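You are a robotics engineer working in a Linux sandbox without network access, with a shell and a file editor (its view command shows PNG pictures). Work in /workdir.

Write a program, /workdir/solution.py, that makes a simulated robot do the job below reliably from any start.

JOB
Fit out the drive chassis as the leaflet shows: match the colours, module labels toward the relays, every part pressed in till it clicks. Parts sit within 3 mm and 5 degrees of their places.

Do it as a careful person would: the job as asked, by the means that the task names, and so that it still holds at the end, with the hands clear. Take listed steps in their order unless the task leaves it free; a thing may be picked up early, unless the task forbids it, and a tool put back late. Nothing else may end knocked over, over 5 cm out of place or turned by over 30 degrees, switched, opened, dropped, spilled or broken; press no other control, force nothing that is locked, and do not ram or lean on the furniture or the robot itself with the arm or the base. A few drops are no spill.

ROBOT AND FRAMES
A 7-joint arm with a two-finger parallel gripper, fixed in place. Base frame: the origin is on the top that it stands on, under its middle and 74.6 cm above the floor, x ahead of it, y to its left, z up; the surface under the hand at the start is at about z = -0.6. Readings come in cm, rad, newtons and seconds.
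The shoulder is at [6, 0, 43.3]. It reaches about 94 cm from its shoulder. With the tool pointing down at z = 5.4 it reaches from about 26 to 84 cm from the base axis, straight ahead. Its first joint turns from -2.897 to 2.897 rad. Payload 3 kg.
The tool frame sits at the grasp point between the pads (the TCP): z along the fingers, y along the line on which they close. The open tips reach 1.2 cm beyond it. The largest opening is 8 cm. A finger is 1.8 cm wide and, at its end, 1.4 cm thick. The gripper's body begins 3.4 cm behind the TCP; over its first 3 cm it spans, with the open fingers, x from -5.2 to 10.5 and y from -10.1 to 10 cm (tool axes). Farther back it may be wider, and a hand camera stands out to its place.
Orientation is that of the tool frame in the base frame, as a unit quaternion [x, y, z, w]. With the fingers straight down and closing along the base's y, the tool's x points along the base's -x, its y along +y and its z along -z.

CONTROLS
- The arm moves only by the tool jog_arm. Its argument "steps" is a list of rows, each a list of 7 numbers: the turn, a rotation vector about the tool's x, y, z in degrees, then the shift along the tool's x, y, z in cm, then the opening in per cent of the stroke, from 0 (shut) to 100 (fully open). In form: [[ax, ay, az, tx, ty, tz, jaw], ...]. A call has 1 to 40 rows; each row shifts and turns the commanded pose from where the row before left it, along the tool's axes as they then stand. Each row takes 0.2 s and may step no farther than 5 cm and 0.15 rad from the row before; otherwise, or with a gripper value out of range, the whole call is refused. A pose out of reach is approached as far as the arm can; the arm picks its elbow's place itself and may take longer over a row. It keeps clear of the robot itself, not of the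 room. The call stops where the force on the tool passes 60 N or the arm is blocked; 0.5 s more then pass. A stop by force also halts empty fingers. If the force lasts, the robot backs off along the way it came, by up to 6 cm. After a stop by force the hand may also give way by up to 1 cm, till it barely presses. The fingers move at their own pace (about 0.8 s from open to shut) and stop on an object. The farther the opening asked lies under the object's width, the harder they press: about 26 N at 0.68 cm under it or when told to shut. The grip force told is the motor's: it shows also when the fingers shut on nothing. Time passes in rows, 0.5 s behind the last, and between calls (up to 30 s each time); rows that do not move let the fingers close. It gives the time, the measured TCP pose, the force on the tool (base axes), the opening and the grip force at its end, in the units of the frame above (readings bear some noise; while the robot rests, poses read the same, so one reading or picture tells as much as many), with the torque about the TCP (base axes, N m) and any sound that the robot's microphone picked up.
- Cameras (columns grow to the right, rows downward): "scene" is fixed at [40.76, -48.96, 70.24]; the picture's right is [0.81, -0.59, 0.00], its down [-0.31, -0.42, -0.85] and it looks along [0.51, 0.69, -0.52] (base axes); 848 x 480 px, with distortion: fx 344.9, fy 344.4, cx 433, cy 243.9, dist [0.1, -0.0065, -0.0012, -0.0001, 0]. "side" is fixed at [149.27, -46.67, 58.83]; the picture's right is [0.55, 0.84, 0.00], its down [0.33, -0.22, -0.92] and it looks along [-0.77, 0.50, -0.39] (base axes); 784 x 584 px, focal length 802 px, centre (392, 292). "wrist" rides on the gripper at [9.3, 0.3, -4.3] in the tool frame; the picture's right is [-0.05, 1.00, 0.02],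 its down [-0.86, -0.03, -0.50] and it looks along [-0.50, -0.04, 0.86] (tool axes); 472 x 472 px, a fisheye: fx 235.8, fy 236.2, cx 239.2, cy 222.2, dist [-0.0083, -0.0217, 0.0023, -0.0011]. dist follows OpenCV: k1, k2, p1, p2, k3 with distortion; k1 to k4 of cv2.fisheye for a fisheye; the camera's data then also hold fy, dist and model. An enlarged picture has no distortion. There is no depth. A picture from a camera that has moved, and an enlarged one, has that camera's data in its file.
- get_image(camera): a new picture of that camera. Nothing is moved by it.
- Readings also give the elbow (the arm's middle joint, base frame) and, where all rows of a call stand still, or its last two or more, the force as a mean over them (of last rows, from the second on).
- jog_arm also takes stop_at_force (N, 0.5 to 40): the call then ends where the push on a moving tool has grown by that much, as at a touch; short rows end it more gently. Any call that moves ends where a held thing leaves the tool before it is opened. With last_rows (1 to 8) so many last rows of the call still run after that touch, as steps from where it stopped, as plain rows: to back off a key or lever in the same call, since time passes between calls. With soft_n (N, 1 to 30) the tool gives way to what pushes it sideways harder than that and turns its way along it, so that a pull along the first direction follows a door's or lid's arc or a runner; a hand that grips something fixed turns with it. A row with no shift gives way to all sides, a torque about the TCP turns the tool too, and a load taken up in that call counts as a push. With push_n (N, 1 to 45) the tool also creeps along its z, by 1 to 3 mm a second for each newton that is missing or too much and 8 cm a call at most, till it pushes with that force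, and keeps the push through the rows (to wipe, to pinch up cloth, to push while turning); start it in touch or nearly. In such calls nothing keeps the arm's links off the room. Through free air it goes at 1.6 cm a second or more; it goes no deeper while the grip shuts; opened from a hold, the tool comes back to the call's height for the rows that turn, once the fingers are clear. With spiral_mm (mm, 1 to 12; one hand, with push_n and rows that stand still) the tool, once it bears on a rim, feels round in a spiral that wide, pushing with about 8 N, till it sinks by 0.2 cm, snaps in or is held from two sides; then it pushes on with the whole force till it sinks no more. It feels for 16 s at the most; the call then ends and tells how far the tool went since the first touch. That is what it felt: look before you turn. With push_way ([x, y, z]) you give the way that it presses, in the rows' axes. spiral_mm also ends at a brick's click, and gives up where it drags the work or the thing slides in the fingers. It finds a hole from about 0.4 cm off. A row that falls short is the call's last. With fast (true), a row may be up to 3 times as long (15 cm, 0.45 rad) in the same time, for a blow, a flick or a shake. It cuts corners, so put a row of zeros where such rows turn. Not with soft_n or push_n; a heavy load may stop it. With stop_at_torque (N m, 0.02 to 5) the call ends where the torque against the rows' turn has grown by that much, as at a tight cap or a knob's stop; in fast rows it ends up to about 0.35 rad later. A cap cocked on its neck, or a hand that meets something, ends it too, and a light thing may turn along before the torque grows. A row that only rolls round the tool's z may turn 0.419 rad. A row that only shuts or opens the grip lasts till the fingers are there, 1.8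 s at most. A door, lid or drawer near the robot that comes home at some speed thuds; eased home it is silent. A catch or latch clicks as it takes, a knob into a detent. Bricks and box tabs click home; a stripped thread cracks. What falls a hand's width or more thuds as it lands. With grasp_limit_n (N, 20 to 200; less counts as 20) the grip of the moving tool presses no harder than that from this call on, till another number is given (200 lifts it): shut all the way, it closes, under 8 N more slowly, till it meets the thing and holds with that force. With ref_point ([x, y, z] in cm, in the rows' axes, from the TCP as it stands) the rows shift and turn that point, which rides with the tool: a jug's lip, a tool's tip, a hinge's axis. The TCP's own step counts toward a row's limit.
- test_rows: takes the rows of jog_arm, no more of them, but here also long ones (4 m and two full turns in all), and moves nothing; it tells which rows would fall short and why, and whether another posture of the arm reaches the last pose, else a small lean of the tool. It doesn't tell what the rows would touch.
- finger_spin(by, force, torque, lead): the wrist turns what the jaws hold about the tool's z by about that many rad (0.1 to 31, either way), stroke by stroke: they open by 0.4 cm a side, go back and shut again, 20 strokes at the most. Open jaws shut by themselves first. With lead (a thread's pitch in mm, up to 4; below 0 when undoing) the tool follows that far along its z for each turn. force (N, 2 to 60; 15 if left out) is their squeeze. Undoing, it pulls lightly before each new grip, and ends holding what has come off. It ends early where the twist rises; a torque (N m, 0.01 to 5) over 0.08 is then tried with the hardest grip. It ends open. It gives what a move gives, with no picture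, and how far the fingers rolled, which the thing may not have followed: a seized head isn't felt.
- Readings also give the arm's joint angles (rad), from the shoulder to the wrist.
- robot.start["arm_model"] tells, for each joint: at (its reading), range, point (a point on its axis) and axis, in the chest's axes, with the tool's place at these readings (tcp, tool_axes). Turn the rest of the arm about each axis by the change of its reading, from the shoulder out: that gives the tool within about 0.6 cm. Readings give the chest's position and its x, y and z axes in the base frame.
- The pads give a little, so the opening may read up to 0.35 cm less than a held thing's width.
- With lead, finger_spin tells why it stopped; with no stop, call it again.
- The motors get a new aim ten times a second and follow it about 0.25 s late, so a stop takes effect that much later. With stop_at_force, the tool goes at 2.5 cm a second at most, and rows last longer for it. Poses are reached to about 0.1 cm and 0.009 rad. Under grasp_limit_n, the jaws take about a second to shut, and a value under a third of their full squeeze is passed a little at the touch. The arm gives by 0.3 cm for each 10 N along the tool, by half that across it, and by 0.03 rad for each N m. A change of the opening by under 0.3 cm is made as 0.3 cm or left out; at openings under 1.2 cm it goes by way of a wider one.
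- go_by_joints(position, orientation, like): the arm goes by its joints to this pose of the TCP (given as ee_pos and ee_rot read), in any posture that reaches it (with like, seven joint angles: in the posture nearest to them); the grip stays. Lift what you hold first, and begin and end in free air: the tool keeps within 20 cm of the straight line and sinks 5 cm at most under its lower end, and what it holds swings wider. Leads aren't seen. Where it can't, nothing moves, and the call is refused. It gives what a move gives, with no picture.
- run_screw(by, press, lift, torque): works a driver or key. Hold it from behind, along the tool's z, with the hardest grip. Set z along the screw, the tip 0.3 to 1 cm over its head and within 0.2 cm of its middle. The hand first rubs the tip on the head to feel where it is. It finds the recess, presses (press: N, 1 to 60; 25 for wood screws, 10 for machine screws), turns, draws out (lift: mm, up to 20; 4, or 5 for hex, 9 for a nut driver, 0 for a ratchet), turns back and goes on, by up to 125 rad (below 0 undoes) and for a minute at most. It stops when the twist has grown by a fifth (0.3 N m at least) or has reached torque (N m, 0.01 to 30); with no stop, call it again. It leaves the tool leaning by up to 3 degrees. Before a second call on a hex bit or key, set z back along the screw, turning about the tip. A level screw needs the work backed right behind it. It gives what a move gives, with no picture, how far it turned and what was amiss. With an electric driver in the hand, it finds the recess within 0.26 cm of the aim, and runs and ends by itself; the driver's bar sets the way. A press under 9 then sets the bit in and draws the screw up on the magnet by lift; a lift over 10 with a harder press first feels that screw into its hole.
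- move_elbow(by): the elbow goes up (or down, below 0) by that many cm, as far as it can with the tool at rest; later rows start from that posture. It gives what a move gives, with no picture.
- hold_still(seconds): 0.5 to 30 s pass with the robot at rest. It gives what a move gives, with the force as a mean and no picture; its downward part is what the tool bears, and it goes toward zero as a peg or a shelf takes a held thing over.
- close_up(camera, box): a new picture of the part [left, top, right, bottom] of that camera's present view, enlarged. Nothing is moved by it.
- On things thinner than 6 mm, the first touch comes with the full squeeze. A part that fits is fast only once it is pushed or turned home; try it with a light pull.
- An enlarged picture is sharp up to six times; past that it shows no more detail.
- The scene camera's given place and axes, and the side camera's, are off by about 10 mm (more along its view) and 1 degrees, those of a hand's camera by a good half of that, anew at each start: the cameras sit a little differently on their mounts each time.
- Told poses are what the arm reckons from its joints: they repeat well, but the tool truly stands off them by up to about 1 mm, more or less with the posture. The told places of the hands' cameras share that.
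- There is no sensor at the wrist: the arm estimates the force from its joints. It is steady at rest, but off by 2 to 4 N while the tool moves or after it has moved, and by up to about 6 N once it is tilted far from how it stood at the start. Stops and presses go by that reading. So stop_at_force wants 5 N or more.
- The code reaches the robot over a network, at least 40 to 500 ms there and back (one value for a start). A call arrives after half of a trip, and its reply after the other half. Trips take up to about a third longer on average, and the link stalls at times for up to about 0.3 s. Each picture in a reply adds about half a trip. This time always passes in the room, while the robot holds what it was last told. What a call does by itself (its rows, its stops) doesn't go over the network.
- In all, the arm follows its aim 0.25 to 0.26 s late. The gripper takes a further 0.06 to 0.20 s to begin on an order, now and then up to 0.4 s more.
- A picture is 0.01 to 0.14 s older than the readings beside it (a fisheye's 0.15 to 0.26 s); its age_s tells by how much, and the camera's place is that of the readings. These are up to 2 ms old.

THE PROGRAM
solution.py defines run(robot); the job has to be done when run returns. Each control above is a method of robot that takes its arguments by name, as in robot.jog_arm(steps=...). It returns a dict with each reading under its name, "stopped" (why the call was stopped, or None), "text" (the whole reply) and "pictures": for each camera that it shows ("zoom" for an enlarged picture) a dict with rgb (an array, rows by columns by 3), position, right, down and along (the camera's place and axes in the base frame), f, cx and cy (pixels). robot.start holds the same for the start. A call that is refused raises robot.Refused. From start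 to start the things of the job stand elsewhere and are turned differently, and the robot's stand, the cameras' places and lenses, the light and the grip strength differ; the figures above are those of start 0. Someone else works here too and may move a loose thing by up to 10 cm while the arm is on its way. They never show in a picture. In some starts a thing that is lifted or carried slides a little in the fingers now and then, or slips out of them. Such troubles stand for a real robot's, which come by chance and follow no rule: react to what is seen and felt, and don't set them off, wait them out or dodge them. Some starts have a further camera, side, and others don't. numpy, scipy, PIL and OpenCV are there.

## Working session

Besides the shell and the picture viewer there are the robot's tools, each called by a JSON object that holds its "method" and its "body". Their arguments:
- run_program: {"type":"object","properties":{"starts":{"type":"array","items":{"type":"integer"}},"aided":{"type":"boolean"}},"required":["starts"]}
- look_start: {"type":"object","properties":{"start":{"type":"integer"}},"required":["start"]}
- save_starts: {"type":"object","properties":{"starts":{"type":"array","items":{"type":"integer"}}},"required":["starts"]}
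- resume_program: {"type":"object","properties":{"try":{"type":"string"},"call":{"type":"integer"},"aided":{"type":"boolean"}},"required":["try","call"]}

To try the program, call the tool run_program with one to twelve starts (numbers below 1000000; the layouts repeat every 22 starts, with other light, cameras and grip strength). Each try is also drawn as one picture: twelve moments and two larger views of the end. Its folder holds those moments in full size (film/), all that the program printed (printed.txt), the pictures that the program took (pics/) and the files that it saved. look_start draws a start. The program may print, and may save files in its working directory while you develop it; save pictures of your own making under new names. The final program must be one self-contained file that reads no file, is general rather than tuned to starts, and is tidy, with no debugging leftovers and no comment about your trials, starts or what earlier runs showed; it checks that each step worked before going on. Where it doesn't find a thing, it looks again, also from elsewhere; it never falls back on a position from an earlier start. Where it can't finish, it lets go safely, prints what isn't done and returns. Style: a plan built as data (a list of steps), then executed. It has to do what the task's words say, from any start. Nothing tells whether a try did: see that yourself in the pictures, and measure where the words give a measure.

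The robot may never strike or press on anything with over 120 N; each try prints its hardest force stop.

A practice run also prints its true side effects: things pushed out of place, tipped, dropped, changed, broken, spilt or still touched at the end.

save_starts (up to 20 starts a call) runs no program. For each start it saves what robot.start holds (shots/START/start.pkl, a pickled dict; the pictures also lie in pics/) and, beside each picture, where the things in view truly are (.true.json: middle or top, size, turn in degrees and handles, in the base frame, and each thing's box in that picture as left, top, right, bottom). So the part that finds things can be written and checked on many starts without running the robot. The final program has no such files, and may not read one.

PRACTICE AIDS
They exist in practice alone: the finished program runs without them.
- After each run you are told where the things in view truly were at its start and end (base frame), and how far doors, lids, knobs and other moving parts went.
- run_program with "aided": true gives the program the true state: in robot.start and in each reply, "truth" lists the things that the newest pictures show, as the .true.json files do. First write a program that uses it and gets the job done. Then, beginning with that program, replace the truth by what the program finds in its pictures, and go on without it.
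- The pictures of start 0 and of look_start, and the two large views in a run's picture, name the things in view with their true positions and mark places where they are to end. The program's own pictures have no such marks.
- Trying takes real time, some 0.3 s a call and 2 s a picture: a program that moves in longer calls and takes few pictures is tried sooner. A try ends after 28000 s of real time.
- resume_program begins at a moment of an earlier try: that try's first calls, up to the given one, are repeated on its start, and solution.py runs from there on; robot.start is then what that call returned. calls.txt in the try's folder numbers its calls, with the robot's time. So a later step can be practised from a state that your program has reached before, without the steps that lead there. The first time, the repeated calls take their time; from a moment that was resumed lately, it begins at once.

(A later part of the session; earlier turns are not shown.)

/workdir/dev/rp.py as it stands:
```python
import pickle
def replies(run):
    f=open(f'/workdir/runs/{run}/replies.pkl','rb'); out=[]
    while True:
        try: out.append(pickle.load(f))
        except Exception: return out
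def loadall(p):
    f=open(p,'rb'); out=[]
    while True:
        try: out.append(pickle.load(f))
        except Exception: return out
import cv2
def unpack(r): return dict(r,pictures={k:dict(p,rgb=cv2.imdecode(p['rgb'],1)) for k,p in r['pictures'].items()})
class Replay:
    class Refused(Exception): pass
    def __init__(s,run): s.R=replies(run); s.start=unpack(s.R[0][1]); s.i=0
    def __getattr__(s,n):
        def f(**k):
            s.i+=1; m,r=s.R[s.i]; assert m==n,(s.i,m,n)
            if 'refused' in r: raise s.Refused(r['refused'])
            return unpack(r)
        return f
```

```bash
cd /workdir/dev && cat src/70_scene.py src/20_shapes.py
```

```text
# ---------------------------------------------------------------- what is known of the bench

SURVEY = [(bearing, 46, 0, 25) for bearing in (-10, 22, 54, 86)] + [(bearing, 58, 180, 34) for bearing in (74, 44, 14, -16)]
WIDER_SURVEY = [(bearing, 44, 90, 10) for bearing in (-45, -10, 25, 60, 95)]
REACHES = (0.8, 0.55, 0.4, 0.25, 0.15, 0.1, 0.07)


def slab(top):
    return Boxes(pose(at=(0, 0, top - 20)), (300, 300, 20))


class Bench:
    """Finds the fixtures and chooses places to look from."""

    def __init__(self, arm):
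        self.arm = arm
        self.scale = 0.965
        self.fixtures = [Thing(kind, kind, seated=True) for kind in ("leaflet", "chassis", *TRAY_SLOTS)]
        self.leaflet, self.chassis, *self.trays = self.fixtures
        self.parts = []
        self.overview = []
        self.palette = None
        self.maps = {}
        self.from_edge = None
        self.resize(1.0)

    @property
    def table(self):
        return self.leaflet.T[2, 3]

    def resize(self, factor):
        self.scale *= factor
        self.leaflet.shape, self.chassis.shape = leaflet_shape(), chassis_shape(self.scale)
        for tray in self.trays:
            tray.shape = tray_shape(self.scale, tray.kind)

    def things(self, *left_out):
        return sum((thing.boxes() for thing in self.fixtures + self.parts
                    if thing.T is not None and thing not in left_out), ROBOT_STAND)

    def obstacles(self, *left_out):
        return self.things(*left_out) + slab(self.table)

    def planned(self):
        """The room that the modules take up once they and their plugs are in."""
        block = Shape(self.scale, 1.0)
        block.solid(2 * MODULE_X[-1] + 2.6, span(MODULE_Y, 6.4), (0, 8.0))
        block.solid(2 * MODULE_X[-1] + 1.6, span(MODULE_Y + PLUG_ON_MODULE[1], 3.2), (0, 9.9))
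        return block.solids.moved(self.chassis.T)

    def go_to_station(self, bearing, radius, yaw, pitch):
        """Takes the camera to a place high above the bench. Tells whether it got there."""
        arm, known = self.arm, all(thing.T is not None for thing in self.fixtures)
        obstacles = self.things() + slab(self.table + 10) if known else ROBOT_STAND + slab(29)
        eye = arm.model.shoulder * (1, 1, 0) + radius * heading(bearing * DEG) + 52 * Z
        return arm.travel(arm.with_camera_at(eye, arm.facing_down(eye, yaw, pitch)), obstacles)

    def sweep(self, stations):
        """Pictures of the whole bench from these stations."""
        arm, views = self.arm, []
        for station in stations:
            foot, way = arm.model.shoulder * (1, 1, 0), heading(station[0] * DEG)
            if self.go_to_station(*station):
                arm.settle()
                views += [arm.wide_view(), arm.close_view(foot + 40 * way, 20), arm.close_view(foot + 70 * way, 25)]
        return views

    def search_fixtures(self, views, features):
        """The fixtures' rough poses."""
        def fits(thing, guesses, screens):
            return [fit_pose(thing.shape, T, views, screens, (1.0, 0.7, 0.5), LEVEL) for T in guesses]

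        def merit(choice):
            overlaps = sum(gap(A, B)[0] < 15 for (A, _), (B, _) in itertools.combinations(choice, 2))
            return sum(agreement for _, agreement in choice) - overlaps

        leaflet = max(fits(self.leaflet, locate_leaflet(features), ROBOT_STAND), key=lambda fit: fit[1])[0]
        tall = ROBOT_STAND + self.leaflet.shape.solids.moved(leaflet)
        options = [fits(thing, locate(thing.shape, views, tall), tall) for thing in self.fixtures[1:]]
        return [leaflet] + [T for T, _ in max(itertools.product(*options), key=merit)]

    def place_fixtures(self, views):
        """Calibrates the camera on the views and finds the fixtures in them. Tells whether all are there."""
        arm = self.arm
        arm.mount_error, features = triangulate(views)
        arm.joint_errors = np.zeros(7)
        arm.correct(views)
        found = self.search_fixtures(views, features)
        table = np.median([T[2, 3] for T in found[1:]])
        for thing, T in zip(self.fixtures, found):
            thing.T = shifted(T, (table - T[2, 3]) * Z)
        for reach in np.geomspace(1.6, 0.08, 22):
            self.resize(adjust(self.fixtures, views, arm, reach))
        return all(self.agreement(thing, views) > 0.7 for thing in self.fixtures)

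    def agreement(self, thing, views):
        return fit_pose(thing.shape, thing.T, views, self.things(thing), (0.5,), LEVEL)[1]

    def find_fixtures(self):
        self.arm.jog(shifted(self.arm.aim, Z * max(0, 42 - self.arm.tool[2, 3])), 4)
        for stations in (SURVEY, WIDER_SURVEY):
            self.overview += self.sweep(stations)
            if self.place_fixtures(self.overview) and self.place_fixtures(self.overview + self.chassis_views()):
                return self.learn_palette()
        raise Setback("the chassis, a tray or the leaflet wasn't found")

    def relocate(self, holder, T):
        """Gives a thing a new pose, and moves along what is seated in it. Gives the change."""
        change, carried = T @ inverse(holder.T), [holder]
        for thing in carried:
            thing.T = change @ thing.T
            carried += [part for part in self.parts if part.seated and part.holder is thing]
        return change

    def refit(self, holder, views, held=None):
        """Fits a level thing anew, near where it was. Gives the change of its pose."""
        screens = self.things(holder, held).near(holder.T[:3, 3], 30)
        fits = [fit_pose(holder.shape, holder.T, views, screens, REACHES[first:], LEVEL) for first in (4, 2, 0)]
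        T, agreement = max(fits, key=lambda fit: fit[1])
        if agreement < (0.75 if holder in self.trays else 0.5):
            raise Setback(f"the {holder.name} isn't where it was")
        return self.relocate(holder, T)

    def follow_fixtures(self, views):
        """Follows fixtures that views of the whole bench show at a new place."""
        def slide(thing, T):
            self.relocate(thing, shifted(T, (thing.T - T)[2, 3] * Z))

        if any(self.agreement(thing, views) < 0.7 for thing in self.fixtures):
            for thing, T in zip(self.fixtures, self.search_fixtures(views, triangulate(views)[1])):
                slide(thing, T)
        for tray in self.trays:
            slide(tray, fit_pose(tray.shape, tray.T, views, self.things(tray), (1.2, *REACHES[:4]), LEVEL)[0])

    def resurvey(self, stations):
        """Looks over the whole bench again. Follows fixtures that were moved, and forgets parts that are gone."""
        views = self.sweep(stations)
        if stations is SURVEY:
            self.follow_fixtures(views)
        for part in self.parts:
            if part.T is not None and not part.seated:
                rgb, shares = body_colours(part.shape, part.T, views, self.things(part))
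                if shares @ self.palette.likeness(part.colour, rgb) < 0.15:
                    part.T = None
        self.map_colours(views)

    def viewpoints(self, point, distance, leans):
        """Tool poses from which the camera sees the point, and the directions from the point to it."""
        arm = self.arm
        sights = np.array([Z] + [unit(Z + slope * heading(angle * DEG)) for slope in (0.35, 0.7) for angle in range(0, 360, 30)])
        rivals = [part for part in self.parts if part.T is not None and np.linalg.norm(part.T[:3, 3] - point) < 1.5]
        sights = sights[(self.things(*rivals).first_hit(point, sights) > distance) | (sights[:, 2] == 1)]
        axes = np.array([arm.facing_down(point, yaw, *lean) for yaw in range(0, 360, 45) for lean in leans])
        sight, axis = (index.ravel() for index in np.indices((len(sights), len(axes))))
        looking = -(sights[sight, None] @ axes[axis])[:, 0]
        clear = (looking @ arm.mount[:3, 2] > np.cos(33 * DEG)) & (looking[:, 0] > -0.55)
        return arm.with_camera_at(point + distance * sights[sight[clear]], axes[axis[clear]]), sights[sight[clear]]

    def visit(self, tools, costs):
        """Takes the arm to the cheapest of these poses above the work that it can reach. Gives its index, or None."""
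        arm, obstacles = self.arm, self.things() + slab(self.table + 8)
        roomy = np.flatnonzero(room_for(hand_boxes(arm.width) + arm.load, tools, obstacles).min(1) > 1.5)
        order = roomy[np.argsort(costs[roomy])]
        for chosen in np.split(order, range(40, len(order), 40)) if len(order) else ():
            postures, strain = arm.model.postures(tools[chosen], obstacles, arm.joints)
            for i in np.argsort(costs[chosen] + strain)[:min(3, np.isfinite(strain).sum())]:
                if arm.travel(tools[chosen[i]], obstacles, postures[i]):
                    arm.settle()
                    return chosen[i]
        return None

    def chassis_views(self):
        """Looks at the chassis with the hand turned and leant in many ways, which fixes the calibration."""
        middle = apply(self.chassis.T, 5 * Z)
        tools, _ = self.viewpoints(middle, 21, [(0, 0), (-30, 0), (40, 0), (0, 35), (0, -35)])
        costs, views = np.zeros(len(tools)), []
        for _ in range(8):
            if (visited := self.visit(tools, costs)) is None:
                break
            costs += 4 * np.exp(dot(tools[:, :3, :3], tools[visited, :3, :3]).sum(1) - 3)
            views.append(self.arm.close_view(apply(self.chassis.T, 2 * Z), 11))
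        return views

    def look_round(self, point, radius):
        """Yields close pictures of a place: from above, then from well separated directions."""
        arm = self.arm
        tools, sights = self.viewpoints(point, 20, [(0, 0), (-25, 0), (25, 0), (45, 0)])
        costs = 0.3 * (3 - dot(tools[:, :3, :3], arm.tool[:3, :3]).sum(1)) + 3 * (1 + tools[:, 2, 2])
        for steepness in itertools.chain([-20], itertools.repeat(3)):
            if (visited := self.visit(tools, costs + steepness * sights[:, 2])) is None:
                return
            costs += 8 * np.exp(8 * (sights @ sights[visited] - 1))
            yield arm.close_view(point, radius)

    def look_over(self, fixture):
        """Fits the chassis or a tray anew to three pictures of it, and gives them."""
        views = list(itertools.islice(self.look_round(apply(fixture.T, 5 * Z), 12), 3))
        if not views:
            raise Setback(f"the {fixture.name} can't be looked at")
        self.refit(fixture, views)
        return views

    def follow_trays(self, point):
        """Looks whether a tray beside this point was pushed."""
        try:
            for tray in self.trays:
                if tray.boxes().distances(point[None]).min() < 5:
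                    self.look_over(tray)
        except Setback:
            self.resurvey(SURVEY)

    def colours_at(self, points, screens):
        """What the overview shows at these points, wherever it sees them."""
        found = []
        for view in self.overview:
            pixels = view.project(points)
            seen = view.shows(pixels) & ((screens + view.hand).first_hit(view.eye, points - view.eye) > 0.995)
            found.append(sample(view.rgb, pixels[seen]))
        return np.concatenate(found)

    def learn_palette(self):
        grid = np.array(list(itertools.product(np.arange(-20, 21), np.arange(-14, 15), [0])))
        paper = self.colours_at(apply(self.leaflet.T @ LEAFLET_FACE, grid + 15 * Y), self.things())
        paper = paper[(paper.min(1) > np.median(paper.min(1))) & (paper.max(1) < 250)]
        mat = self.colours_at(apply(self.chassis.T, 1.5 * grid), self.things())
        tray = self.colours_at(apply(self.trays[0].T, 0.4 * grid + TRAY_TOP * Z), self.things())
        self.palette = Palette(*(np.median(colours, 0) for colours in (paper, mat, tray)))

    def read_labels(self, labels, colours):
        """The colours in the order in which these labels on the chassis show them."""
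        rows = [np.linspace((x - 0.4 * width, y, BOARD_TOP), (x + 0.4 * width, y, BOARD_TOP)) for x, y, width in labels]
        seen = [self.colours_at(apply(self.chassis.T, self.scale * row), self.things()) for row in rows]
        return max(itertools.permutations(colours), key=lambda order: sum(
            self.palette.likeness(colour, rgb).sum() / (len(rgb) + 1) for colour, rgb in zip(order, seen)))

    def novelty(self, view, points, rgb):
        """From 0.4 to 1, how much the view's colours at these points differ from the first picture from that place."""
        first = min(self.overview, key=lambda other: gap(other.camera, view.camera)[0] + np.abs(other.centre - view.centre).sum() / 100)
        if first is view or gap(first.camera, view.camera)[0] > 1 or not len(points):
            return 1.0
        change = np.log(rgb + 20.0) - np.log(sample(first.rgb, first.project(points)) + 20.0)
        return np.clip(5 * np.abs(change - np.median(change, 0)).max(1), 0.4, 1)

    def map_colours(self, views):
        """Lays the views on the map at the heights that parts reach to, leaving out the leaflet."""
        screens = ROBOT_STAND + self.trays[0].boxes() + self.trays[1].boxes()
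        self.maps = {height: [] for height in (1.3, 2.4, 3.6, 4.8, 6.4)}
        for view, (height, layers) in itertools.product(views, self.maps.items()):
            laid, weight = from_above(view, view.rgb, self.table + height, screens, self.leaflet.boxes().grown(0.3))
            seen = weight > 0.3
            novelty = self.novelty(view, np.insert(MAP_CELLS[seen], 2, self.table + height, 1), laid[seen])
            weight = weight[seen] ** 2 * (1 if view.fisheye is None else 0.3)
            layers.append((seen, self.palette.balanced(laid[seen]), weight, novelty))

    def colour_map(self, colour, height):
        """How much of the colour each cell of the map shows, and whether it was seen."""
        total, weights = np.zeros((2,) + MAP_CELLS.shape[:2])
        for seen, rgb, weight, novelty in self.maps[height]:
            total[seen] += weight * novelty * self.palette.likeness(colour, rgb)
            weights[seen] += weight
        return total / (weights + 0.05), weights / (weights + 0.05)

    def spots(self, part, count, lost_at=None):
        """Places that have a patch of the part's colour and size and no other part, the best first."""
        size, heights = (1.7, (2.4, 6.4)) if part.kind == "module" else (0.6, (1.3, 2.4, 3.6, 4.8))
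        found = []
        for height in heights:
            share, seen = self.colour_map(part.colour, height)
            middle, around, counted = (cv2.GaussianBlur(layer ** 2, (0, 0), times * size / CELL)
                                       for layer, times in ((share, 1), (share, 3), (seen, 3)))
            response = middle - 1.5 * around / (counted + 0.01)
            for cell in peaks(response, 30, 1.5):
                foot = np.array([*MAP_CELLS[cell], self.table])
                under = [thing for thing in self.fixtures if thing.boxes().distances(foot[None] + Z).min() < 0]
                middle = 0.6 * height if part.kind == "module" else 3.0 if under or height > 3 else 1.1
                likely = 1 if lost_at is None else 1 + 4 * np.exp(-np.linalg.norm((foot - lost_at)[:2]) / 12)
                likely *= 0.2 if self.chassis in under else 1 if self.from_edge[cell] else 0.3
                if np.arctan2(foot[1], foot[0] - self.arm.model.shoulder[0]) < FARTHEST_LEFT:
                    found.append((response[cell] * likely, foot + middle * Z))
        taken, chosen = self.things(part, *self.fixtures).grown(0.3), []
        for response, point in sorted(found, key=lambda spot: -spot[0]):
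            if (response > 0.002 and np.isinf(taken.first_hit(point + 60 * Z, -Z[None])[0])
                    and all(np.linalg.norm(point - other) > 1 + 2 * size for other in chosen)):
                chosen.append(point)
        return chosen[:count]

    def fit_part(self, part, T, views, reaches=None, stiffness=FREE):
        """Fits the part from this pose. Gives its pose and a score from 0 to 1 by edges, colour and support.

        Colour counts only in a free fit: the others follow a known part, often in the hand's shade.
        """
        screens = self.things(part).near(T[:3, 3], 30)
        reaches = reaches or REACHES[0 if part.kind == "module" else 2:]
        sharpest = max(view.resolution(T[:3, 3]) for view in views)
        T, score = fit_pose(part.shape, T, views, screens, np.maximum(reaches, 1.5 / sharpest), stiffness)
        if stiffness is FREE:
            score *= self.palette.fits(part.colour, *body_colours(part.shape, T, views, screens))
        fixed = self.obstacles(part, *(other for other in self.parts if not other.seated))
        sunk = -room_for(part.shape.solids[:1], T, fixed.near(T[:3, 3], 6)).min()
        return T, score * np.clip(1.25 - sunk, 0, 1)

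    def track(self, part, expected, views, stiffness=FREE):
        """Fits the part near where it is expected, from more guesses the worse it fits. Gives its pose and score."""
        def merit(fit):
            return fit[1] - np.dot(gap(fit[0], expected), (0.06, 0.002))

        def around(T, shift, angle, count):
            sight, across = unit(T[:3, 3] - views[-1].eye), self.arm.tool[:3, 1]
            ways = np.c_[[angle * across * (stiffness is not LEVEL), 0 * Z, 0 * Z],
                         [0 * Z, shift * sight, shift * np.cross(sight, across)]]
            steps = np.unique(np.array(list(itertools.product(range(-count, count + 1), repeat=3))) @ ways, axis=0)
            return [self.fit_part(part, nudged(T, step), views, REACHES[4 - count:], stiffness) for step in steps]

        best = max((self.fit_part(part, expected, views, REACHES[first:], stiffness) for first in (4, 2, 1)), key=merit)
        for shift, enough in ((0.25, 0.86), (0.7, 0.75)):
            if best[1] < enough or gap(best[0], expected)[0] > 0.3:
                best = max([best] + around(best[0], shift, 0.4 * shift, 1), key=merit)
        if best[1] < 0.75 and self.arm.holding:
            best = max([best] + around(expected, 0.3 * part.shape.high[2], 0.2, 3), key=merit)
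        return best if best[1] > 0.86 else max([best] + around(best[0], 0.3, 0.12, 1), key=merit)

    def right_way_round(self, part, T, views):
        """This pose, or one with the part's body turned end for end if that explains clearly more edges."""
        shape, screens = part.shape, self.things(part).near(T[:3, 3], 30)
        middle = pose(at=shape.skin[shape.paint == "body", 2].mean() * Z)
        best, most = T, evidence(shape, T, views, screens) + 8
        for axis in (X, Y, Z) if part.kind == "module" else (X,):
            turned, score = self.fit_part(part, T @ middle @ pose(turn(np.pi * axis)) @ inverse(middle), views)
            if score > 0.7 and (amount := evidence(shape, turned, views, screens)) > most:
                best, most = turned, amount
        return best

    def recognise(self, part, point, views):
        """Searches the views for the part near the point, however it lies. Gives its pose and score."""
        best = pose(at=point), 0.0
        for resting in (True, False, True):
            if best[1] < 0.85:
                guesses = rough_poses(part.shape, orientations(part.kind, resting), best[0][:3, 3] if resting else point,
                                      views, partial(self.palette.likeness, part.colour), 5)
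                best = max([best] + [self.fit_part(part, T, views) for T in guesses], key=lambda fit: fit[1])
        return best

    def inspect(self, part, point):
        """Looks closely for the part near the point, and notes its pose. Tells whether it is there."""
        sights = self.look_round(point, np.linalg.norm(part.shape.high) + 2)
        views, T, score = list(itertools.islice(sights, 2)), None, 0
        if views and part.T is not None:
            T, score = self.fit_part(part, part.T, views)
        if views and score < 0.85:
            T, score = max((T, score), self.recognise(part, point, views), key=lambda fit: fit[1])
        if 0.3 < score < 0.85:
            views += itertools.islice(sights, 1)
            fits = [self.recognise(part, near, views) for near in (point, T[:3, 3])]
            T, score = max(self.track(part, T, views), *fits, key=lambda fit: fit[1])
        found = score > 0.7 and room_for(part.shape.solids[:1], T, self.things(part, *self.fixtures)).min() > -0.8
        part.T = self.right_way_round(part, T, views) if found else None
        return found

    def search(self, part, count, lost_at=None):
        return any(self.inspect(part, point) for point in self.spots(part, count, lost_at))

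    def find(self, part, *elsewhere):
        """Finds the part where it is thought to be or at one of these points, else on new maps of the bench."""
        lost_at = None if part.T is None else part.T[:3, 3]
        if lost_at is not None:
            self.follow_trays(lost_at)
            if any(self.inspect(part, point) for point in (lost_at, *elsewhere)):
                return
        for stations, count in ((SURVEY, 5), (WIDER_SURVEY, 8)):
            self.resurvey(stations)
            if self.search(part, count, lost_at):
                return
        raise Setback("it wasn't found")

    def map_bench(self):
        """Maps the colours of the first overview, and how far each cell is from the edge of the mat."""
        self.map_colours(self.overview)
        mat = cv2.erode((self.colour_map("mat", 1.3)[0] > 0.6).astype(np.uint8), np.ones((5, 5)))
        outline = max(cv2.findContours(mat, cv2.RETR_EXTERNAL, cv2.CHAIN_APPROX_SIMPLE)[0], key=cv2.contourArea)
        mat = cv2.fillConvexPoly(np.zeros_like(mat), cv2.convexHull(outline), 1)
        self.from_edge = CELL * cv2.distanceTransform(mat, cv2.DIST_L2, 5)


# ---------------------------------------------------------------- the things of the job

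BOARD_TOP, TRAY_TOP = 1.6, 2.0
MODULE_X, MODULE_Y = (-8.4, -2.8, 2.8, 8.4), 3.6
RELAY_X, FUSE_X, BATTERY_X, FRONT_Y = (-9.0, -4.8, -0.6), (3.2, 6.2), 9.6, -4.8
PLUG_ON_MODULE = (0, 1.3, 3.65)
MODULE_FOOT_Y, FUSE_SHOULDER = 0.8, 0.6
FOOT_LENGTH = {"module": 0.9, "plug": 0.8, "relay": 0.8, "fuse": 1.0, "battery": 1.1}
SLOPE_WHEN_LYING = {"fuse": 0.075, "relay": -0.017}
MODULE_LABELS = [(x, -0.9, 3.4) for x in MODULE_X]
FUSE_LABELS = [(x, -7.3, 2.2) for x in FUSE_X]
LABELS = MODULE_LABELS + FUSE_LABELS + [(x, -7.3, 2.0) for x in RELAY_X] + [(BATTERY_X, -7.3, 2.4)]
NARROW_SLOTS = ([(x, 7.0, 0.52, 2.53) for x in (-1.0, 3.5)]
                + [(x, y, 1.12, 2.53) for x, y in ((-6, -9), (0, -9), (6, -9), (0, -1.5))])
TRAY_SLOTS = {
    "module tray": [(x, y, 1.12, 3.73) for x in (-4.2, 4.2) for y in (-5.4, 7.0)],
    "plug tray": NARROW_SLOTS + [(x, y, 1.52, 2.13) for x, y in ((-6, -1.5), (6, -1.5), (-6, 7))],
}
LEAFLET_FACE = pose(turn(X * 60 * DEG), (0, 0, 0.5))
ROBOT_STAND = Boxes(pose(at=[(-4, 0, 3), (3, 0, 30)]), [(19.5, 22.5, 7.5), (10, 12, 22)])


def chassis_shape(scale):
    shape = Shape(scale, 0.4)
    shape.solid(24, 17.6, (0, 1.4))
    shape.box(23, 16.6, (1.4, BOARD_TOP), joined=[-Z])
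    for x, y, width in LABELS:
        shape.patch(span(x, width), span(y, 1.12), level(BOARD_TOP))
    for x in MODULE_X:
        shape.box(span(x, 2.2), span(MODULE_Y, 6.56), (BOARD_TOP, 2.6), joined=[-Z, Y, -Y])
        shape.patch(span(x, 1.26), span(MODULE_Y + MODULE_FOOT_Y, 3.84), level(2.6))
        for end in (-1, 1):
            lip, wall, back = MODULE_Y + end * np.array([2.6, 3.28, 3.6])
            shape.box(span(x, 3.32), (wall, back), (BOARD_TOP, 4.55), joined=[-Z, Z, -end * Y])
            for side in (-1, 1):
                shape.box(span(x + side * 1.51, 0.3), (lip, wall), (BOARD_TOP, 4.55),
                          joined=[-Z, Z, end * Y, -side * X])
    sockets = [(x, 2.4, 3.0, 1.66, 2.26, 2.48) for x in RELAY_X] + [(x, 1.4, 3.4, 0.65, 2.65, 2.68) for x in FUSE_X]
    for x, width, length, hole_width, hole_length, top in sockets:
        shape.box(span(x, width), span(FRONT_Y, length), (BOARD_TOP, top), joined=[-Z])
        shape.patch(span(x, hole_width), span(FRONT_Y, hole_length), level(top))
    shape.solid(span(BATTERY_X, 2.2), span(FRONT_Y, 2.2), (BOARD_TOP, 2.72))
    for radius in (0.91, 1.23):
        shape.ring(BATTERY_X, FRONT_Y, 2.72, radius)
    return shape.done()


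def tray_shape(scale, name):
    shape = Shape(scale, 0.4)
    shape.box(20, 26, (0, TRAY_TOP), joined=[-Z])
    for x, y, width, length in TRAY_SLOTS[name]:
        shape.patch(span(x, width), span(y, length), level(TRAY_TOP))
    return shape.done()


def leaflet_shape():
    shape = Shape(1.0, 1.0)
    corners = apply(LEAFLET_FACE, [(-21, 0, 0), (21, 0, 0), (21, 30, 0), (-21, 30, 0)])
    for a, b in zip(corners, np.roll(corners, 1, 0)):
        shape.line(a, b, LEAFLET_FACE[:3, 2], LEAFLET_FACE[:3, 2])
    shape.solids = Boxes(LEAFLET_FACE @ pose(at=(0, 15, -0.3)), (21, 15.3, 0.3))
    shape.solid(42, (0, 19.3), (0, 0.4))
    for height in (5, 10, 15, 20):
        shape.solid(30, (0.6 * height, 19.3), (0, height))
    return shape.done()


@cache
def part_shape(scale, kind):
    """Parts stand with z up, their thin side along x and a module's label toward -y."""
    shape = Shape(scale, 0.3 if kind == "module" else 0.15)

    def foot(width, y, low, high, paint):
        shape.box(width, y, (low + 0.18, high), paint, joined=[Z])
        shape.box(width - 0.2, (y[0] + 0.1, y[1] - 0.1), (low, low + 0.18), paint, joined=[Z])

    if kind == "module":
        shape.box(2.6, 6.4, (-2.2, 2.2), "body", 0.13, joined=[Z])
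        shape.box(2.6, (-3.2, -0.6), (2.2, 3.1), "body", 0.13, joined=[-Z, Y])
        shape.box(2.6, (-0.6, 3.2), (2.2, 3.1), "body", joined=[-Z, -Y])
        foot(1.0, span(MODULE_FOOT_Y, 3.6), -3.1, -2.2, "metal")
        shape.patch(1.26, span(1.3, 2.66), level(3.1), paint="mixed")
        shape.patch(2.1, (-2.7, -1.3), level(3.1), paint="mixed")
        shape.patch(2.1, level(-3.2), (0.75, 2.13), -Y, "mixed")
        for side, vent in itertools.product((-1, 1), range(-3, 4)):
            shape.patch(level(side * 1.31), span(0.6 * vent - 0.09, 0.22), (-1.0, 1.2), side * X, "mixed")
    elif kind == "plug":
        shape.box(1.6, 3.2, (-0.55, 1.35), "body", 0.12)
        foot(1.0, (-1.2, 1.2), -1.35, -0.55, "black")
    elif kind == "relay":
        shape.box(2.1, 2.7, (-0.7, 2.08), "body", 0.13, joined=[-Z])
        shape.box(2.2, 2.8, (-1.3, -0.7), "black", 0.1)
        foot(1.4, (-1.0, 1.0), -2.1, -1.3, "metal")
        shape.patch(0.82, 0.82, level(2.11), paint="mixed")
    elif kind == "fuse":
        shape.box(0.9, 2.9, (-0.6, 1.2), "body", 0.1, joined=[Z])
        shape.box(1.2, 3.0, (1.2, 1.6), "body", 0.1)
        foot(0.4, (-1.2, 1.2), -1.6, -0.6, "metal")
    else:
        for x, y, low in ((1.25, 1.25, -0.5), (1.25, 1.25, -1.68), (1.68, 0.6, -1.68), (0.6, 1.68, -1.68)):
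            shape.solid(x, y, (low, 1.7))
        shape.ring(0, 0, 1.54, 0.84, Z, 2.94, "body")
        shape.ring(0, 0, -1.4, 0.84, 0 * Z)
        shape.ring(0, 0, -1.68, 0.75, -Z)
        shape.ring(0, 0, 1.7, 0.28)
        for end in (Z, -Z):
            shape.coat(scale * (1.6 * end + 0.45 * np.array([X, -X, Y, -Y])), end, "metal")
    return shape.done()


@cache
def hand_boxes(opening):
    """Three boxes for each finger, two for the body, then what stands out of it; in the tool frame."""
    hand, inner = Shape(1.0, 1.0), opening / 2
    for side in (-1, 1):
        hand.solid(1.8, (side * inner, side * (inner + 1.4)), (-0.7, 1.2))
        hand.solids += Boxes(pose(turn(X * side * 30 * DEG), (0, side * (inner + 1.55), -1.35)), (0.9, 0.35, 1.18))
        hand.solid(2.1, (side * (inner + 1.1), side * (inner + 2.6)), (-3.4, -2.1))
    hand.solid(4.2, 20.2, (-5.5, -3.4))
    hand.solid(5.8, 20.2, (-12.5, -5.5))
    hand.solid((-5.25, -2.9), 3.1, (-8.0, -4.4))
    hand.solid(8.8, 8.8, (-27, -10.5))
    hand.solid((0, 9), (-9, 0), (-16, -11))
    camera = Boxes([pose(turn(Y * -34 * DEG), (9.25, 0, -6.4)), pose(turn(Y * -25 * DEG), (5.7, 0, -8.1))],
                   [(1.2, 1.25, 1.2), (3.3, 0.6, 0.6)])
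    return hand.solids + camera
```

```bash
cd /workdir/dev; cat h.py f2.py
```

```text
import pickle, time, traceback, os
np.set_printoptions(precision=2,suppress=True,linewidth=250)
class H:
    n=0; pic=0; bench=None; log=None; t0=time.time(); events=[]; truth={}
def L(*a):
    if H.log: print(f'[{H.n}]',*a,file=H.log,flush=True)
def P(T): return 'None' if T is None else f'{T[:3,3]} up{T[2,:3]}'
class Spy:
    def __init__(s,r): s.r=r; s.start=r.start; s.Refused=r.Refused; s.f=open('replies.pkl','wb'); s.keep('start',r.start)
    def keep(s,n,rep):
        t=rep.get('truth') or []
        for x in (t.get('things',[]) if isinstance(t,dict) else t):
            key=(x['name'],tuple(x['centre']),x.get('yaw'),x.get('tilt'))
            if key not in H.truth: H.truth[key]=1; L('   truth',*key)
        rep=dict(rep); rep['pictures']={k:dict(p,rgb=cv2.imencode('.png',p['rgb'],[cv2.IMWRITE_PNG_COMPRESSION,1])[1].ravel()) for k,p in (rep.get('pictures') or {}).items()}
        pickle.dump((n,rep),s.f); s.f.flush()
    def __getattr__(s,n):
        def f(**k):
            H.n+=1
            try: rep=getattr(s.r,n)(**k)
            except s.Refused as e: L('   REFUSED',n,str(e)[:200]); pickle.dump((n,{'refused':str(e)}),s.f); raise
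            s.keep(n,rep)
            if 'ee_pos' in rep:
                H.F=max(getattr(H,'F',0),rep['force'][2])
                o={a:b for a,b in k.items() if a in ('stop_at_force',)}
                txt=' '.join(l.split(';')[0].replace('the force on the tool changed by as much as was asked','touch') for l in rep['text'].split('\n') if l.split(':')[0] not in rep or l[:5] in ('heard','stopp'))
                L('   .',n[:3],len(k.get('steps',())),*o.values(),np.array(rep['ee_pos']),'F',np.round(rep['force']),'w',rep['grip_width'],round(rep['finger_force']),txt[:260])
            return rep
        return f
def wrap(cls,name,before=None,after=None):
    f=getattr(cls,name)
    def g(self,*a,**k):
        c=before(self,*a,**k) if before else None
        r=f(self,*a,**k)
        if after: after(self,r,c,*a,**k)
        return r
    setattr(cls,name,g)
def saym(p,m):
    if m is None: return 'NONE'
    t=p.T@m.grip.tools; u=m.T@m.grip.tools; ax=abs(m.grip.tools[:3,1]); sg=lambda t:'%+d'%(np.degrees(np.arccos(min(1,-t[2,2])))*np.sign(t[2,0]))
    return f"{'xyz'[ax.argmax()]}{sg(t)}/{sg(u)} o{m.grip.openings-m.grip.widths:.1f} w{m.grip.widths:.2f}>{'seat' if m.holder is p.holder else 'slot' if m.holder else 'stand' if m.T[2,2]>.9 else 'lie'}:{m.cost:.0f} tcp{m.grip.tools[:3,3]} to{m.T[:3,3]}"
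def D(A,B,R=np.eye(3)): return f'd{(A[:3,3]-B[:3,3])@R} r{np.round(turn_vector(A[:3,:3]@B[:3,:3].T)@R/DEG,1)}'
def note(self,*a): L('SETBACK',*a); H.events.append(f'{H.n}'+('s' if 'left the tool' in a[0] else 'R' if 'refused' in a[0] else ':'+str(a[0])[-16:]))
Setback.__init__=lambda self,*a:(note(self,*a),Exception.__init__(self,*a))[1]
wrap(Bench,'__init__',after=lambda s,*a:setattr(H,'bench',s))
wrap(Bench,'find_fixtures',after=lambda s,*a:L('FIXTURES',round(s.scale,3),round(s.table,2),1e3*s.arm.joint_errors[1:6],[P(t.T)[:20] for t in s.fixtures],round(time.time()-H.t0)))
wrap(Bench,'fit_part',after=lambda s,r,*a,**k:setattr(H,'score',max(r[1],getattr(H,'score',0))))
def z(*a,**k): H.score=0
wrap(Bench,'inspect',z,lambda s,r,c,p,x:L('INSPECT',p.name,x,round(H.score,2),P(p.T)))
wrap(Planner,'choose',after=lambda s,r,*a,**k:L('PLAN',s.part.name,saym(s.part,r),round(time.time()-H.t0)))
wrap(Handler,'sight',lambda s,*a:(z(),s.part.T)[1],lambda s,r,c,*a:L('  sight',round(H.score,2),D(s.part.T,c)))
wrap(Handler,'measure',lambda s,*a:(z(),s.arm.tool@inverse(s.grip.tools))[1],lambda s,r,c,*a:L('  measure',round(H.score,2),D(s.part.T,c,s.arm.tool[:3,:3]),P(s.part.T)))
wrap(Planner,'drag',after=lambda s,r,c,w,*a:L('DRAG',s.part.name,round(w,1),r and (P(r[0]),r[1])))
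wrap(Handler,'check_seated',lambda s:z(),lambda s,*a:L('  CHECK',s.part.name,s.part.seated,round(H.score,2)))
wrap(Handler,'push',lambda s,*a:setattr(H,'F',0),lambda s,r,c,g,*a:L('  push',r,s.arm.clicked,'peak',H.F,'left %.2f'%(s.arm.tool[2,3]-g[2,3])))
_fp=fit_pose
def fit_pose(*a,**k):
    r=_fp(*a,**k); H.agree=max(r[1],getattr(H,'agree',0)); H.last=(a,r); return r
wrap(Bench,'refit',lambda s,h,*a:(setattr(H,'agree',0),h.T)[1],lambda s,r,c,h,*a:L('  refit',h.name,round(H.agree,2),D(h.T,c)))
wrap(Handler,'let_go',after=lambda s,*a:L('  let go at',P(s.part.T),'in holder',(inverse(s.part.holder.T)@s.part.T)[:3,3]/s.bench.scale-s.part.place,'click',s.arm.clicked))
wrap(Arm,'develop',after=lambda s,r,*a:setattr(r,'n',H.n))
def snap(label,thing,T,views):
    b=H.bench; things=b.fixtures+b.parts
    pickle.dump(dict(n=H.n,label=label,i=things.index(thing),T=T,Ts=[t.T for t in things],seated=[t.seated for t in things],scale=b.scale,tool=b.arm.tool,joints=b.arm.joints,width=b.arm.width,mount=b.arm.mount_error,je=b.arm.joint_errors,
        views=[dict(v.__dict__,rgb=None,hand=(v.hand.poses,v.hand.halves)) for v in views],palette=vars(b.palette),edge=None if H.edge else b.from_edge),H.snaps); H.snaps.flush(); H.edge=True
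H.edge=False; H.snapped=-1
def snap_fit(s,part,T,views,*a,**k):
    if H.snapped!=H.n:
        names=[f.name for f in traceback.extract_stack()]
        H.snapped=H.n; snap(([n for n in ('sight','measure','inspect','check_seated') if n in names]+['other'])[0],part,T,views)
wrap(Bench,'fit_part',snap_fit)
wrap(Bench,'refit',lambda s,h,views,*a:snap('refit',h,h.T,views))
wrap(Planner,'__init__',lambda s,b,p,*a,**k:snap('plan',p,p.T,[]))
import builtins,sys
def print(*a,**k):
    e=sys.exc_info()[1]
    if isinstance(e,(ValueError,IndexError)) and 'file' not in k: H.events.append(f'{H.n}EXC'); builtins.print(traceback.format_exc())
    builtins.print(*a,**k)
_run=run
def run(robot):
    H.log=open('log.txt','w'); H.snaps=open('snaps.pkl','wb')
    import contextlib
    try:
        with contextlib.redirect_stdout(H.log): _run(Spy(robot))
    except Exception: L(traceback.format_exc()); print(traceback.format_exc()[-300:])
    print(H.n,round(time.time()-H.t0),''.join('+' if p.seated else '-' for p in H.bench.parts),' '.join(H.events)[:300])
_put=Handler.put
def put(self,move):
    p,arm,b=self.part,self.arm,self.bench
    if move.holder is p.holder and p.name in ('relay K2','battery') and not getattr(p,'forced',0):
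        p.forced=1; rng=np.random.default_rng(int(abs(b.table)*1e5))
        goal=move.T@self.grip.tools
        if p.kind=='battery':
            at=next(Planner(b,p).free_spots(1))[0] if rng.random()<.7 else apply(b.chassis.T,(rng.uniform(2,9),-2,1.6))
            goal=pose(goal[:3,:3]@turn(Y*0.6),at+7*Z)
        else: goal=shifted(goal,b.chassis.T[:3,:3]@(rng.uniform(-1,8),rng.uniform(2,3),4.5))
        self.hover(goal); arm.jog(goal,1,stop_at_force=10)
        L('FORCED DROP',p.name); arm.grip(arm.width+1); arm.jog(shifted(arm.aim,4*Z)); arm.grip(0); self.heading_for=None
        raise Setback('forced')
    return _put(self,move)
Handler.put=put
wrap(Planner,'askew_pick',after=lambda s,r,*a:(L('ASKEW',s.part.name,r and (r.costs,r.tools[:3,1],r.widths)),H.events.append(f'{H.n}A')))
```

```bash
cd /workdir/dev && cat D.py t21.py ed.py; cat a19.py; ls /workdir/runs 2>/dev/null | tail -30; ls /workdir
```

```text
from S import *
from rp import *
class Run:
    def __init__(s,name):
        s.name=name; s.R,s.snaps=pickle.load(open(name,'rb')) if name.endswith('.pkl') else (replies(name),loadall(f'/workdir/runs/{name}/snaps.pkl')); s.start=unpack(s.R[0][1]); s.shapes={}
    def at(s,n,label=None): return [x for x in s.snaps if x['n']<=n and (label is None or x['label']==label)][-1]
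    def view(s,d):
        v=View.__new__(View); v.__dict__.update(d); v.hand=Boxes(*d['hand']); v.rgb=list(unpack(s.R[d['n']][1])['pictures'].values())[0]['rgb']; return v
    def bench(s,x):
        b=Bench(Arm(s)); b.resize(x['scale']/b.scale); b.parts=kit(b.chassis,MODULE_COLOURS,FUSE_COLOURS); a=b.arm
        a.tool=a.aim=x['tool']; a.joints=x['joints']; a.width=x['width']; a.mount_error=x['mount']; a.joint_errors=x.get('je',np.zeros(7))
        for p in b.parts: p.shape=s.shapes.setdefault(p.kind,part_shape(b.scale,p.kind))
        for t,T,k in zip(b.fixtures+b.parts,x['Ts'],x['seated']): t.T=T; t.seated=k
        b.palette=Palette.__new__(Palette); vars(b.palette).update(x['palette']); b.from_edge=s.snaps[0]['edge']
        return b,(b.fixtures+b.parts)[x['i']],[s.view(d) for d in x['views']]
    def truth(s,n,thing,T):
        t=s.R[n][1].get('truth') or []; t=[x for x in (t.get('things',[]) if isinstance(t,dict) else t) if thing.kind in x['name']]
        return min(t,key=lambda x:np.linalg.norm(x['centre']-T[:3,3]),default=None)
def show(ims,cols=4,w=380,labels=None): montage(ims,'/workdir/pics/m1.png',cols,w,labels)
def plan_map(b,p,c,half=20,px=500,marks=()):
    im=np.full((px,px,3),255,np.uint8); k=px/2/half
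    U=lambda q:np.round(np.c_[px/2-(q[:,1]-c[1])*k,px/2-(q[:,0]-c[0])*k]).astype(np.int32)
    cs=np.array(list(itertools.product((-1,1),repeat=3)))
    for t,bx in [(None,ROBOT_STAND)]+[(t,t.boxes()) for t in b.fixtures+b.parts if t.T is not None]:
        for T,h in zip(bx.poses,bx.halves): cv2.polylines(im,[cv2.convexHull(U(apply(T,cs*h)))],True,(0,0,255) if t is p else (0,140,0) if t in b.parts else (90,90,90),1,cv2.LINE_AA)
    for a,w in marks: cv2.arrowedLine(im,*map(tuple,U(np.array([a,a+w])).tolist()),(255,0,0),1,cv2.LINE_AA)
    return im
from D import *
class Light(Run):
    def __init__(s,nm): s.start=unpack(pickle.load(open(f'/workdir/runs/{nm}/replies.pkl','rb'))[1]); s.snaps=[dict(x,views=[]) for x in loadall(f'/workdir/runs/{nm}/snaps.pkl')]; s.shapes={}
if __name__=='__main__':
  for a in sys.argv[1:]:
    run,k,n=a.split(':'); r=Light(f'{run}_start{k}'); b,p,_=r.bench(r.at(int(n),'plan')); arm=b.arm; pl=Planner(b,p); g=pl.picks(); aw=g.costs.min(initial=16); d=aw>4 and pl.drag(aw); m=None if d else pl.choose(g)
    h=Handler(b,p)
    for goal in [d[0]] if d else [p.T@m.grip.tools,m.T@m.grip.tools]:
        above=h.above(shifted(goal,5*Z)); q0,c0=arm.model.postures(goal[None],b.obstacles(p),arm.joints,0)
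        q,c=arm.model.postures(goal[None],b.obstacles(p),arm.joints,(above-goal)[2,3]); q2,ok=arm.model.solve(above[None],q[0],3)
        rt=arm.route(above,q2[0],b.things()+slab(b.table+CRUISE))
        print(a,p.name,'drag' if d else '',goal[:3,3].round(),'lift',(above-goal)[2,3].round(1),c0.round(1),c.round(1),ok,rt and len(rt),q0[0].round(1),arm.joints.round(1))
class Ed:
    def __init__(s,p): import glob; s.p=glob.glob('/workdir/dev/src/'+p+'*')[0] if p[0].isdigit() else p; s.s=open(s.p).read()
    def r(s,a,b): assert s.s.count(a)==1,(s.s.count(a),a); s.s=s.s.replace(a,b); open(s.p,'w').write(s.s); return s
    def cut(s,a,b,new):
        i=s.s.index(a); j=s.s.index(b,i) if b else len(s.s); s.s=s.s[:i]+new+s.s[j:]; open(s.p,'w').write(s.s); return s
# slips: where the hand was, where the part was found again
import re,sys,glob,numpy as np
np.set_printoptions(precision=0,suppress=True,linewidth=200)
for r in sorted(sum((glob.glob(f'/workdir/runs/{p}_start*') for p in sys.argv[1:]),[])):
    L=open(r+'/log.txt').read().split('\n'); plan=''; prev=None
    T={int(l.split()[0]):float(l.split()[1]) for l in open(r+'/calls.txt') if l[0].isdigit()}
    takes=0; slips=0
    for i,l in enumerate(L):
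        if ' PLAN ' in l and 'NONE' not in l: plan=l.split('PLAN ')[1]; takes+=1; t0=None
        m=re.match(r'\[(\d+)\] +\. (\w+) .*?\[(.*?)\]',l)
        if not m: continue
        n=int(m[1]); p=np.array(m[3].split(),float)
        if re.search(r'jog \d+ 8 \[',l): t0=T.get(n+1); path=0
        if prev is not None and plan and t0: path+=np.linalg.norm(p-prev[1])
        if 'left the tool' in l:
            slips+=1; name=re.match(r'(.*?) [xyz][+-]',plan)[1]
            f=next((re.search(r'\] [\d.]+ \[(.*?)\] up',k) for k in L[i:] if 'INSPECT '+name in k and 'None' not in k),None)
            e=np.array(f[1].split(),float) if f else p*np.nan
            a,b=prev[1][:2],p[:2]; u=np.clip((e[:2]-a)@(b-a)/((b-a)@(b-a)+1e-6),0,1)
            print(r[-12:].replace('_start',':'),n,name.split()[-1][:4],re.search(r'[xyz][+-]\d+/[+-]\d+',plan)[0],m[2],'t%.0f+%.1f'%(T[prev[0]]-t0,T[n]-T[prev[0]]),'z%.0f'%p[2],'len%.0f'%np.linalg.norm(b-a),'off%.0f'%np.linalg.norm(a+u*(b-a)-e[:2]),'r%.0f'%np.hypot(e[0]-6,e[1]))
        prev=n,p
022_start176
022_start177
022_start178
022_start179
022_start180
022_start181
023_start182
023_start183
023_start184
023_start185
023_start186
023_start187
023_start188
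023_start189
023_start190
023_start191
023_start195
023_start202
024_start192
024_start196
024_start197
024_start198
024_start200
024_start201
024_start206
024_start209
024_start210
024_start213
024_start217
024_start224
dev
pics
runs
shots
solution.py
start0
```

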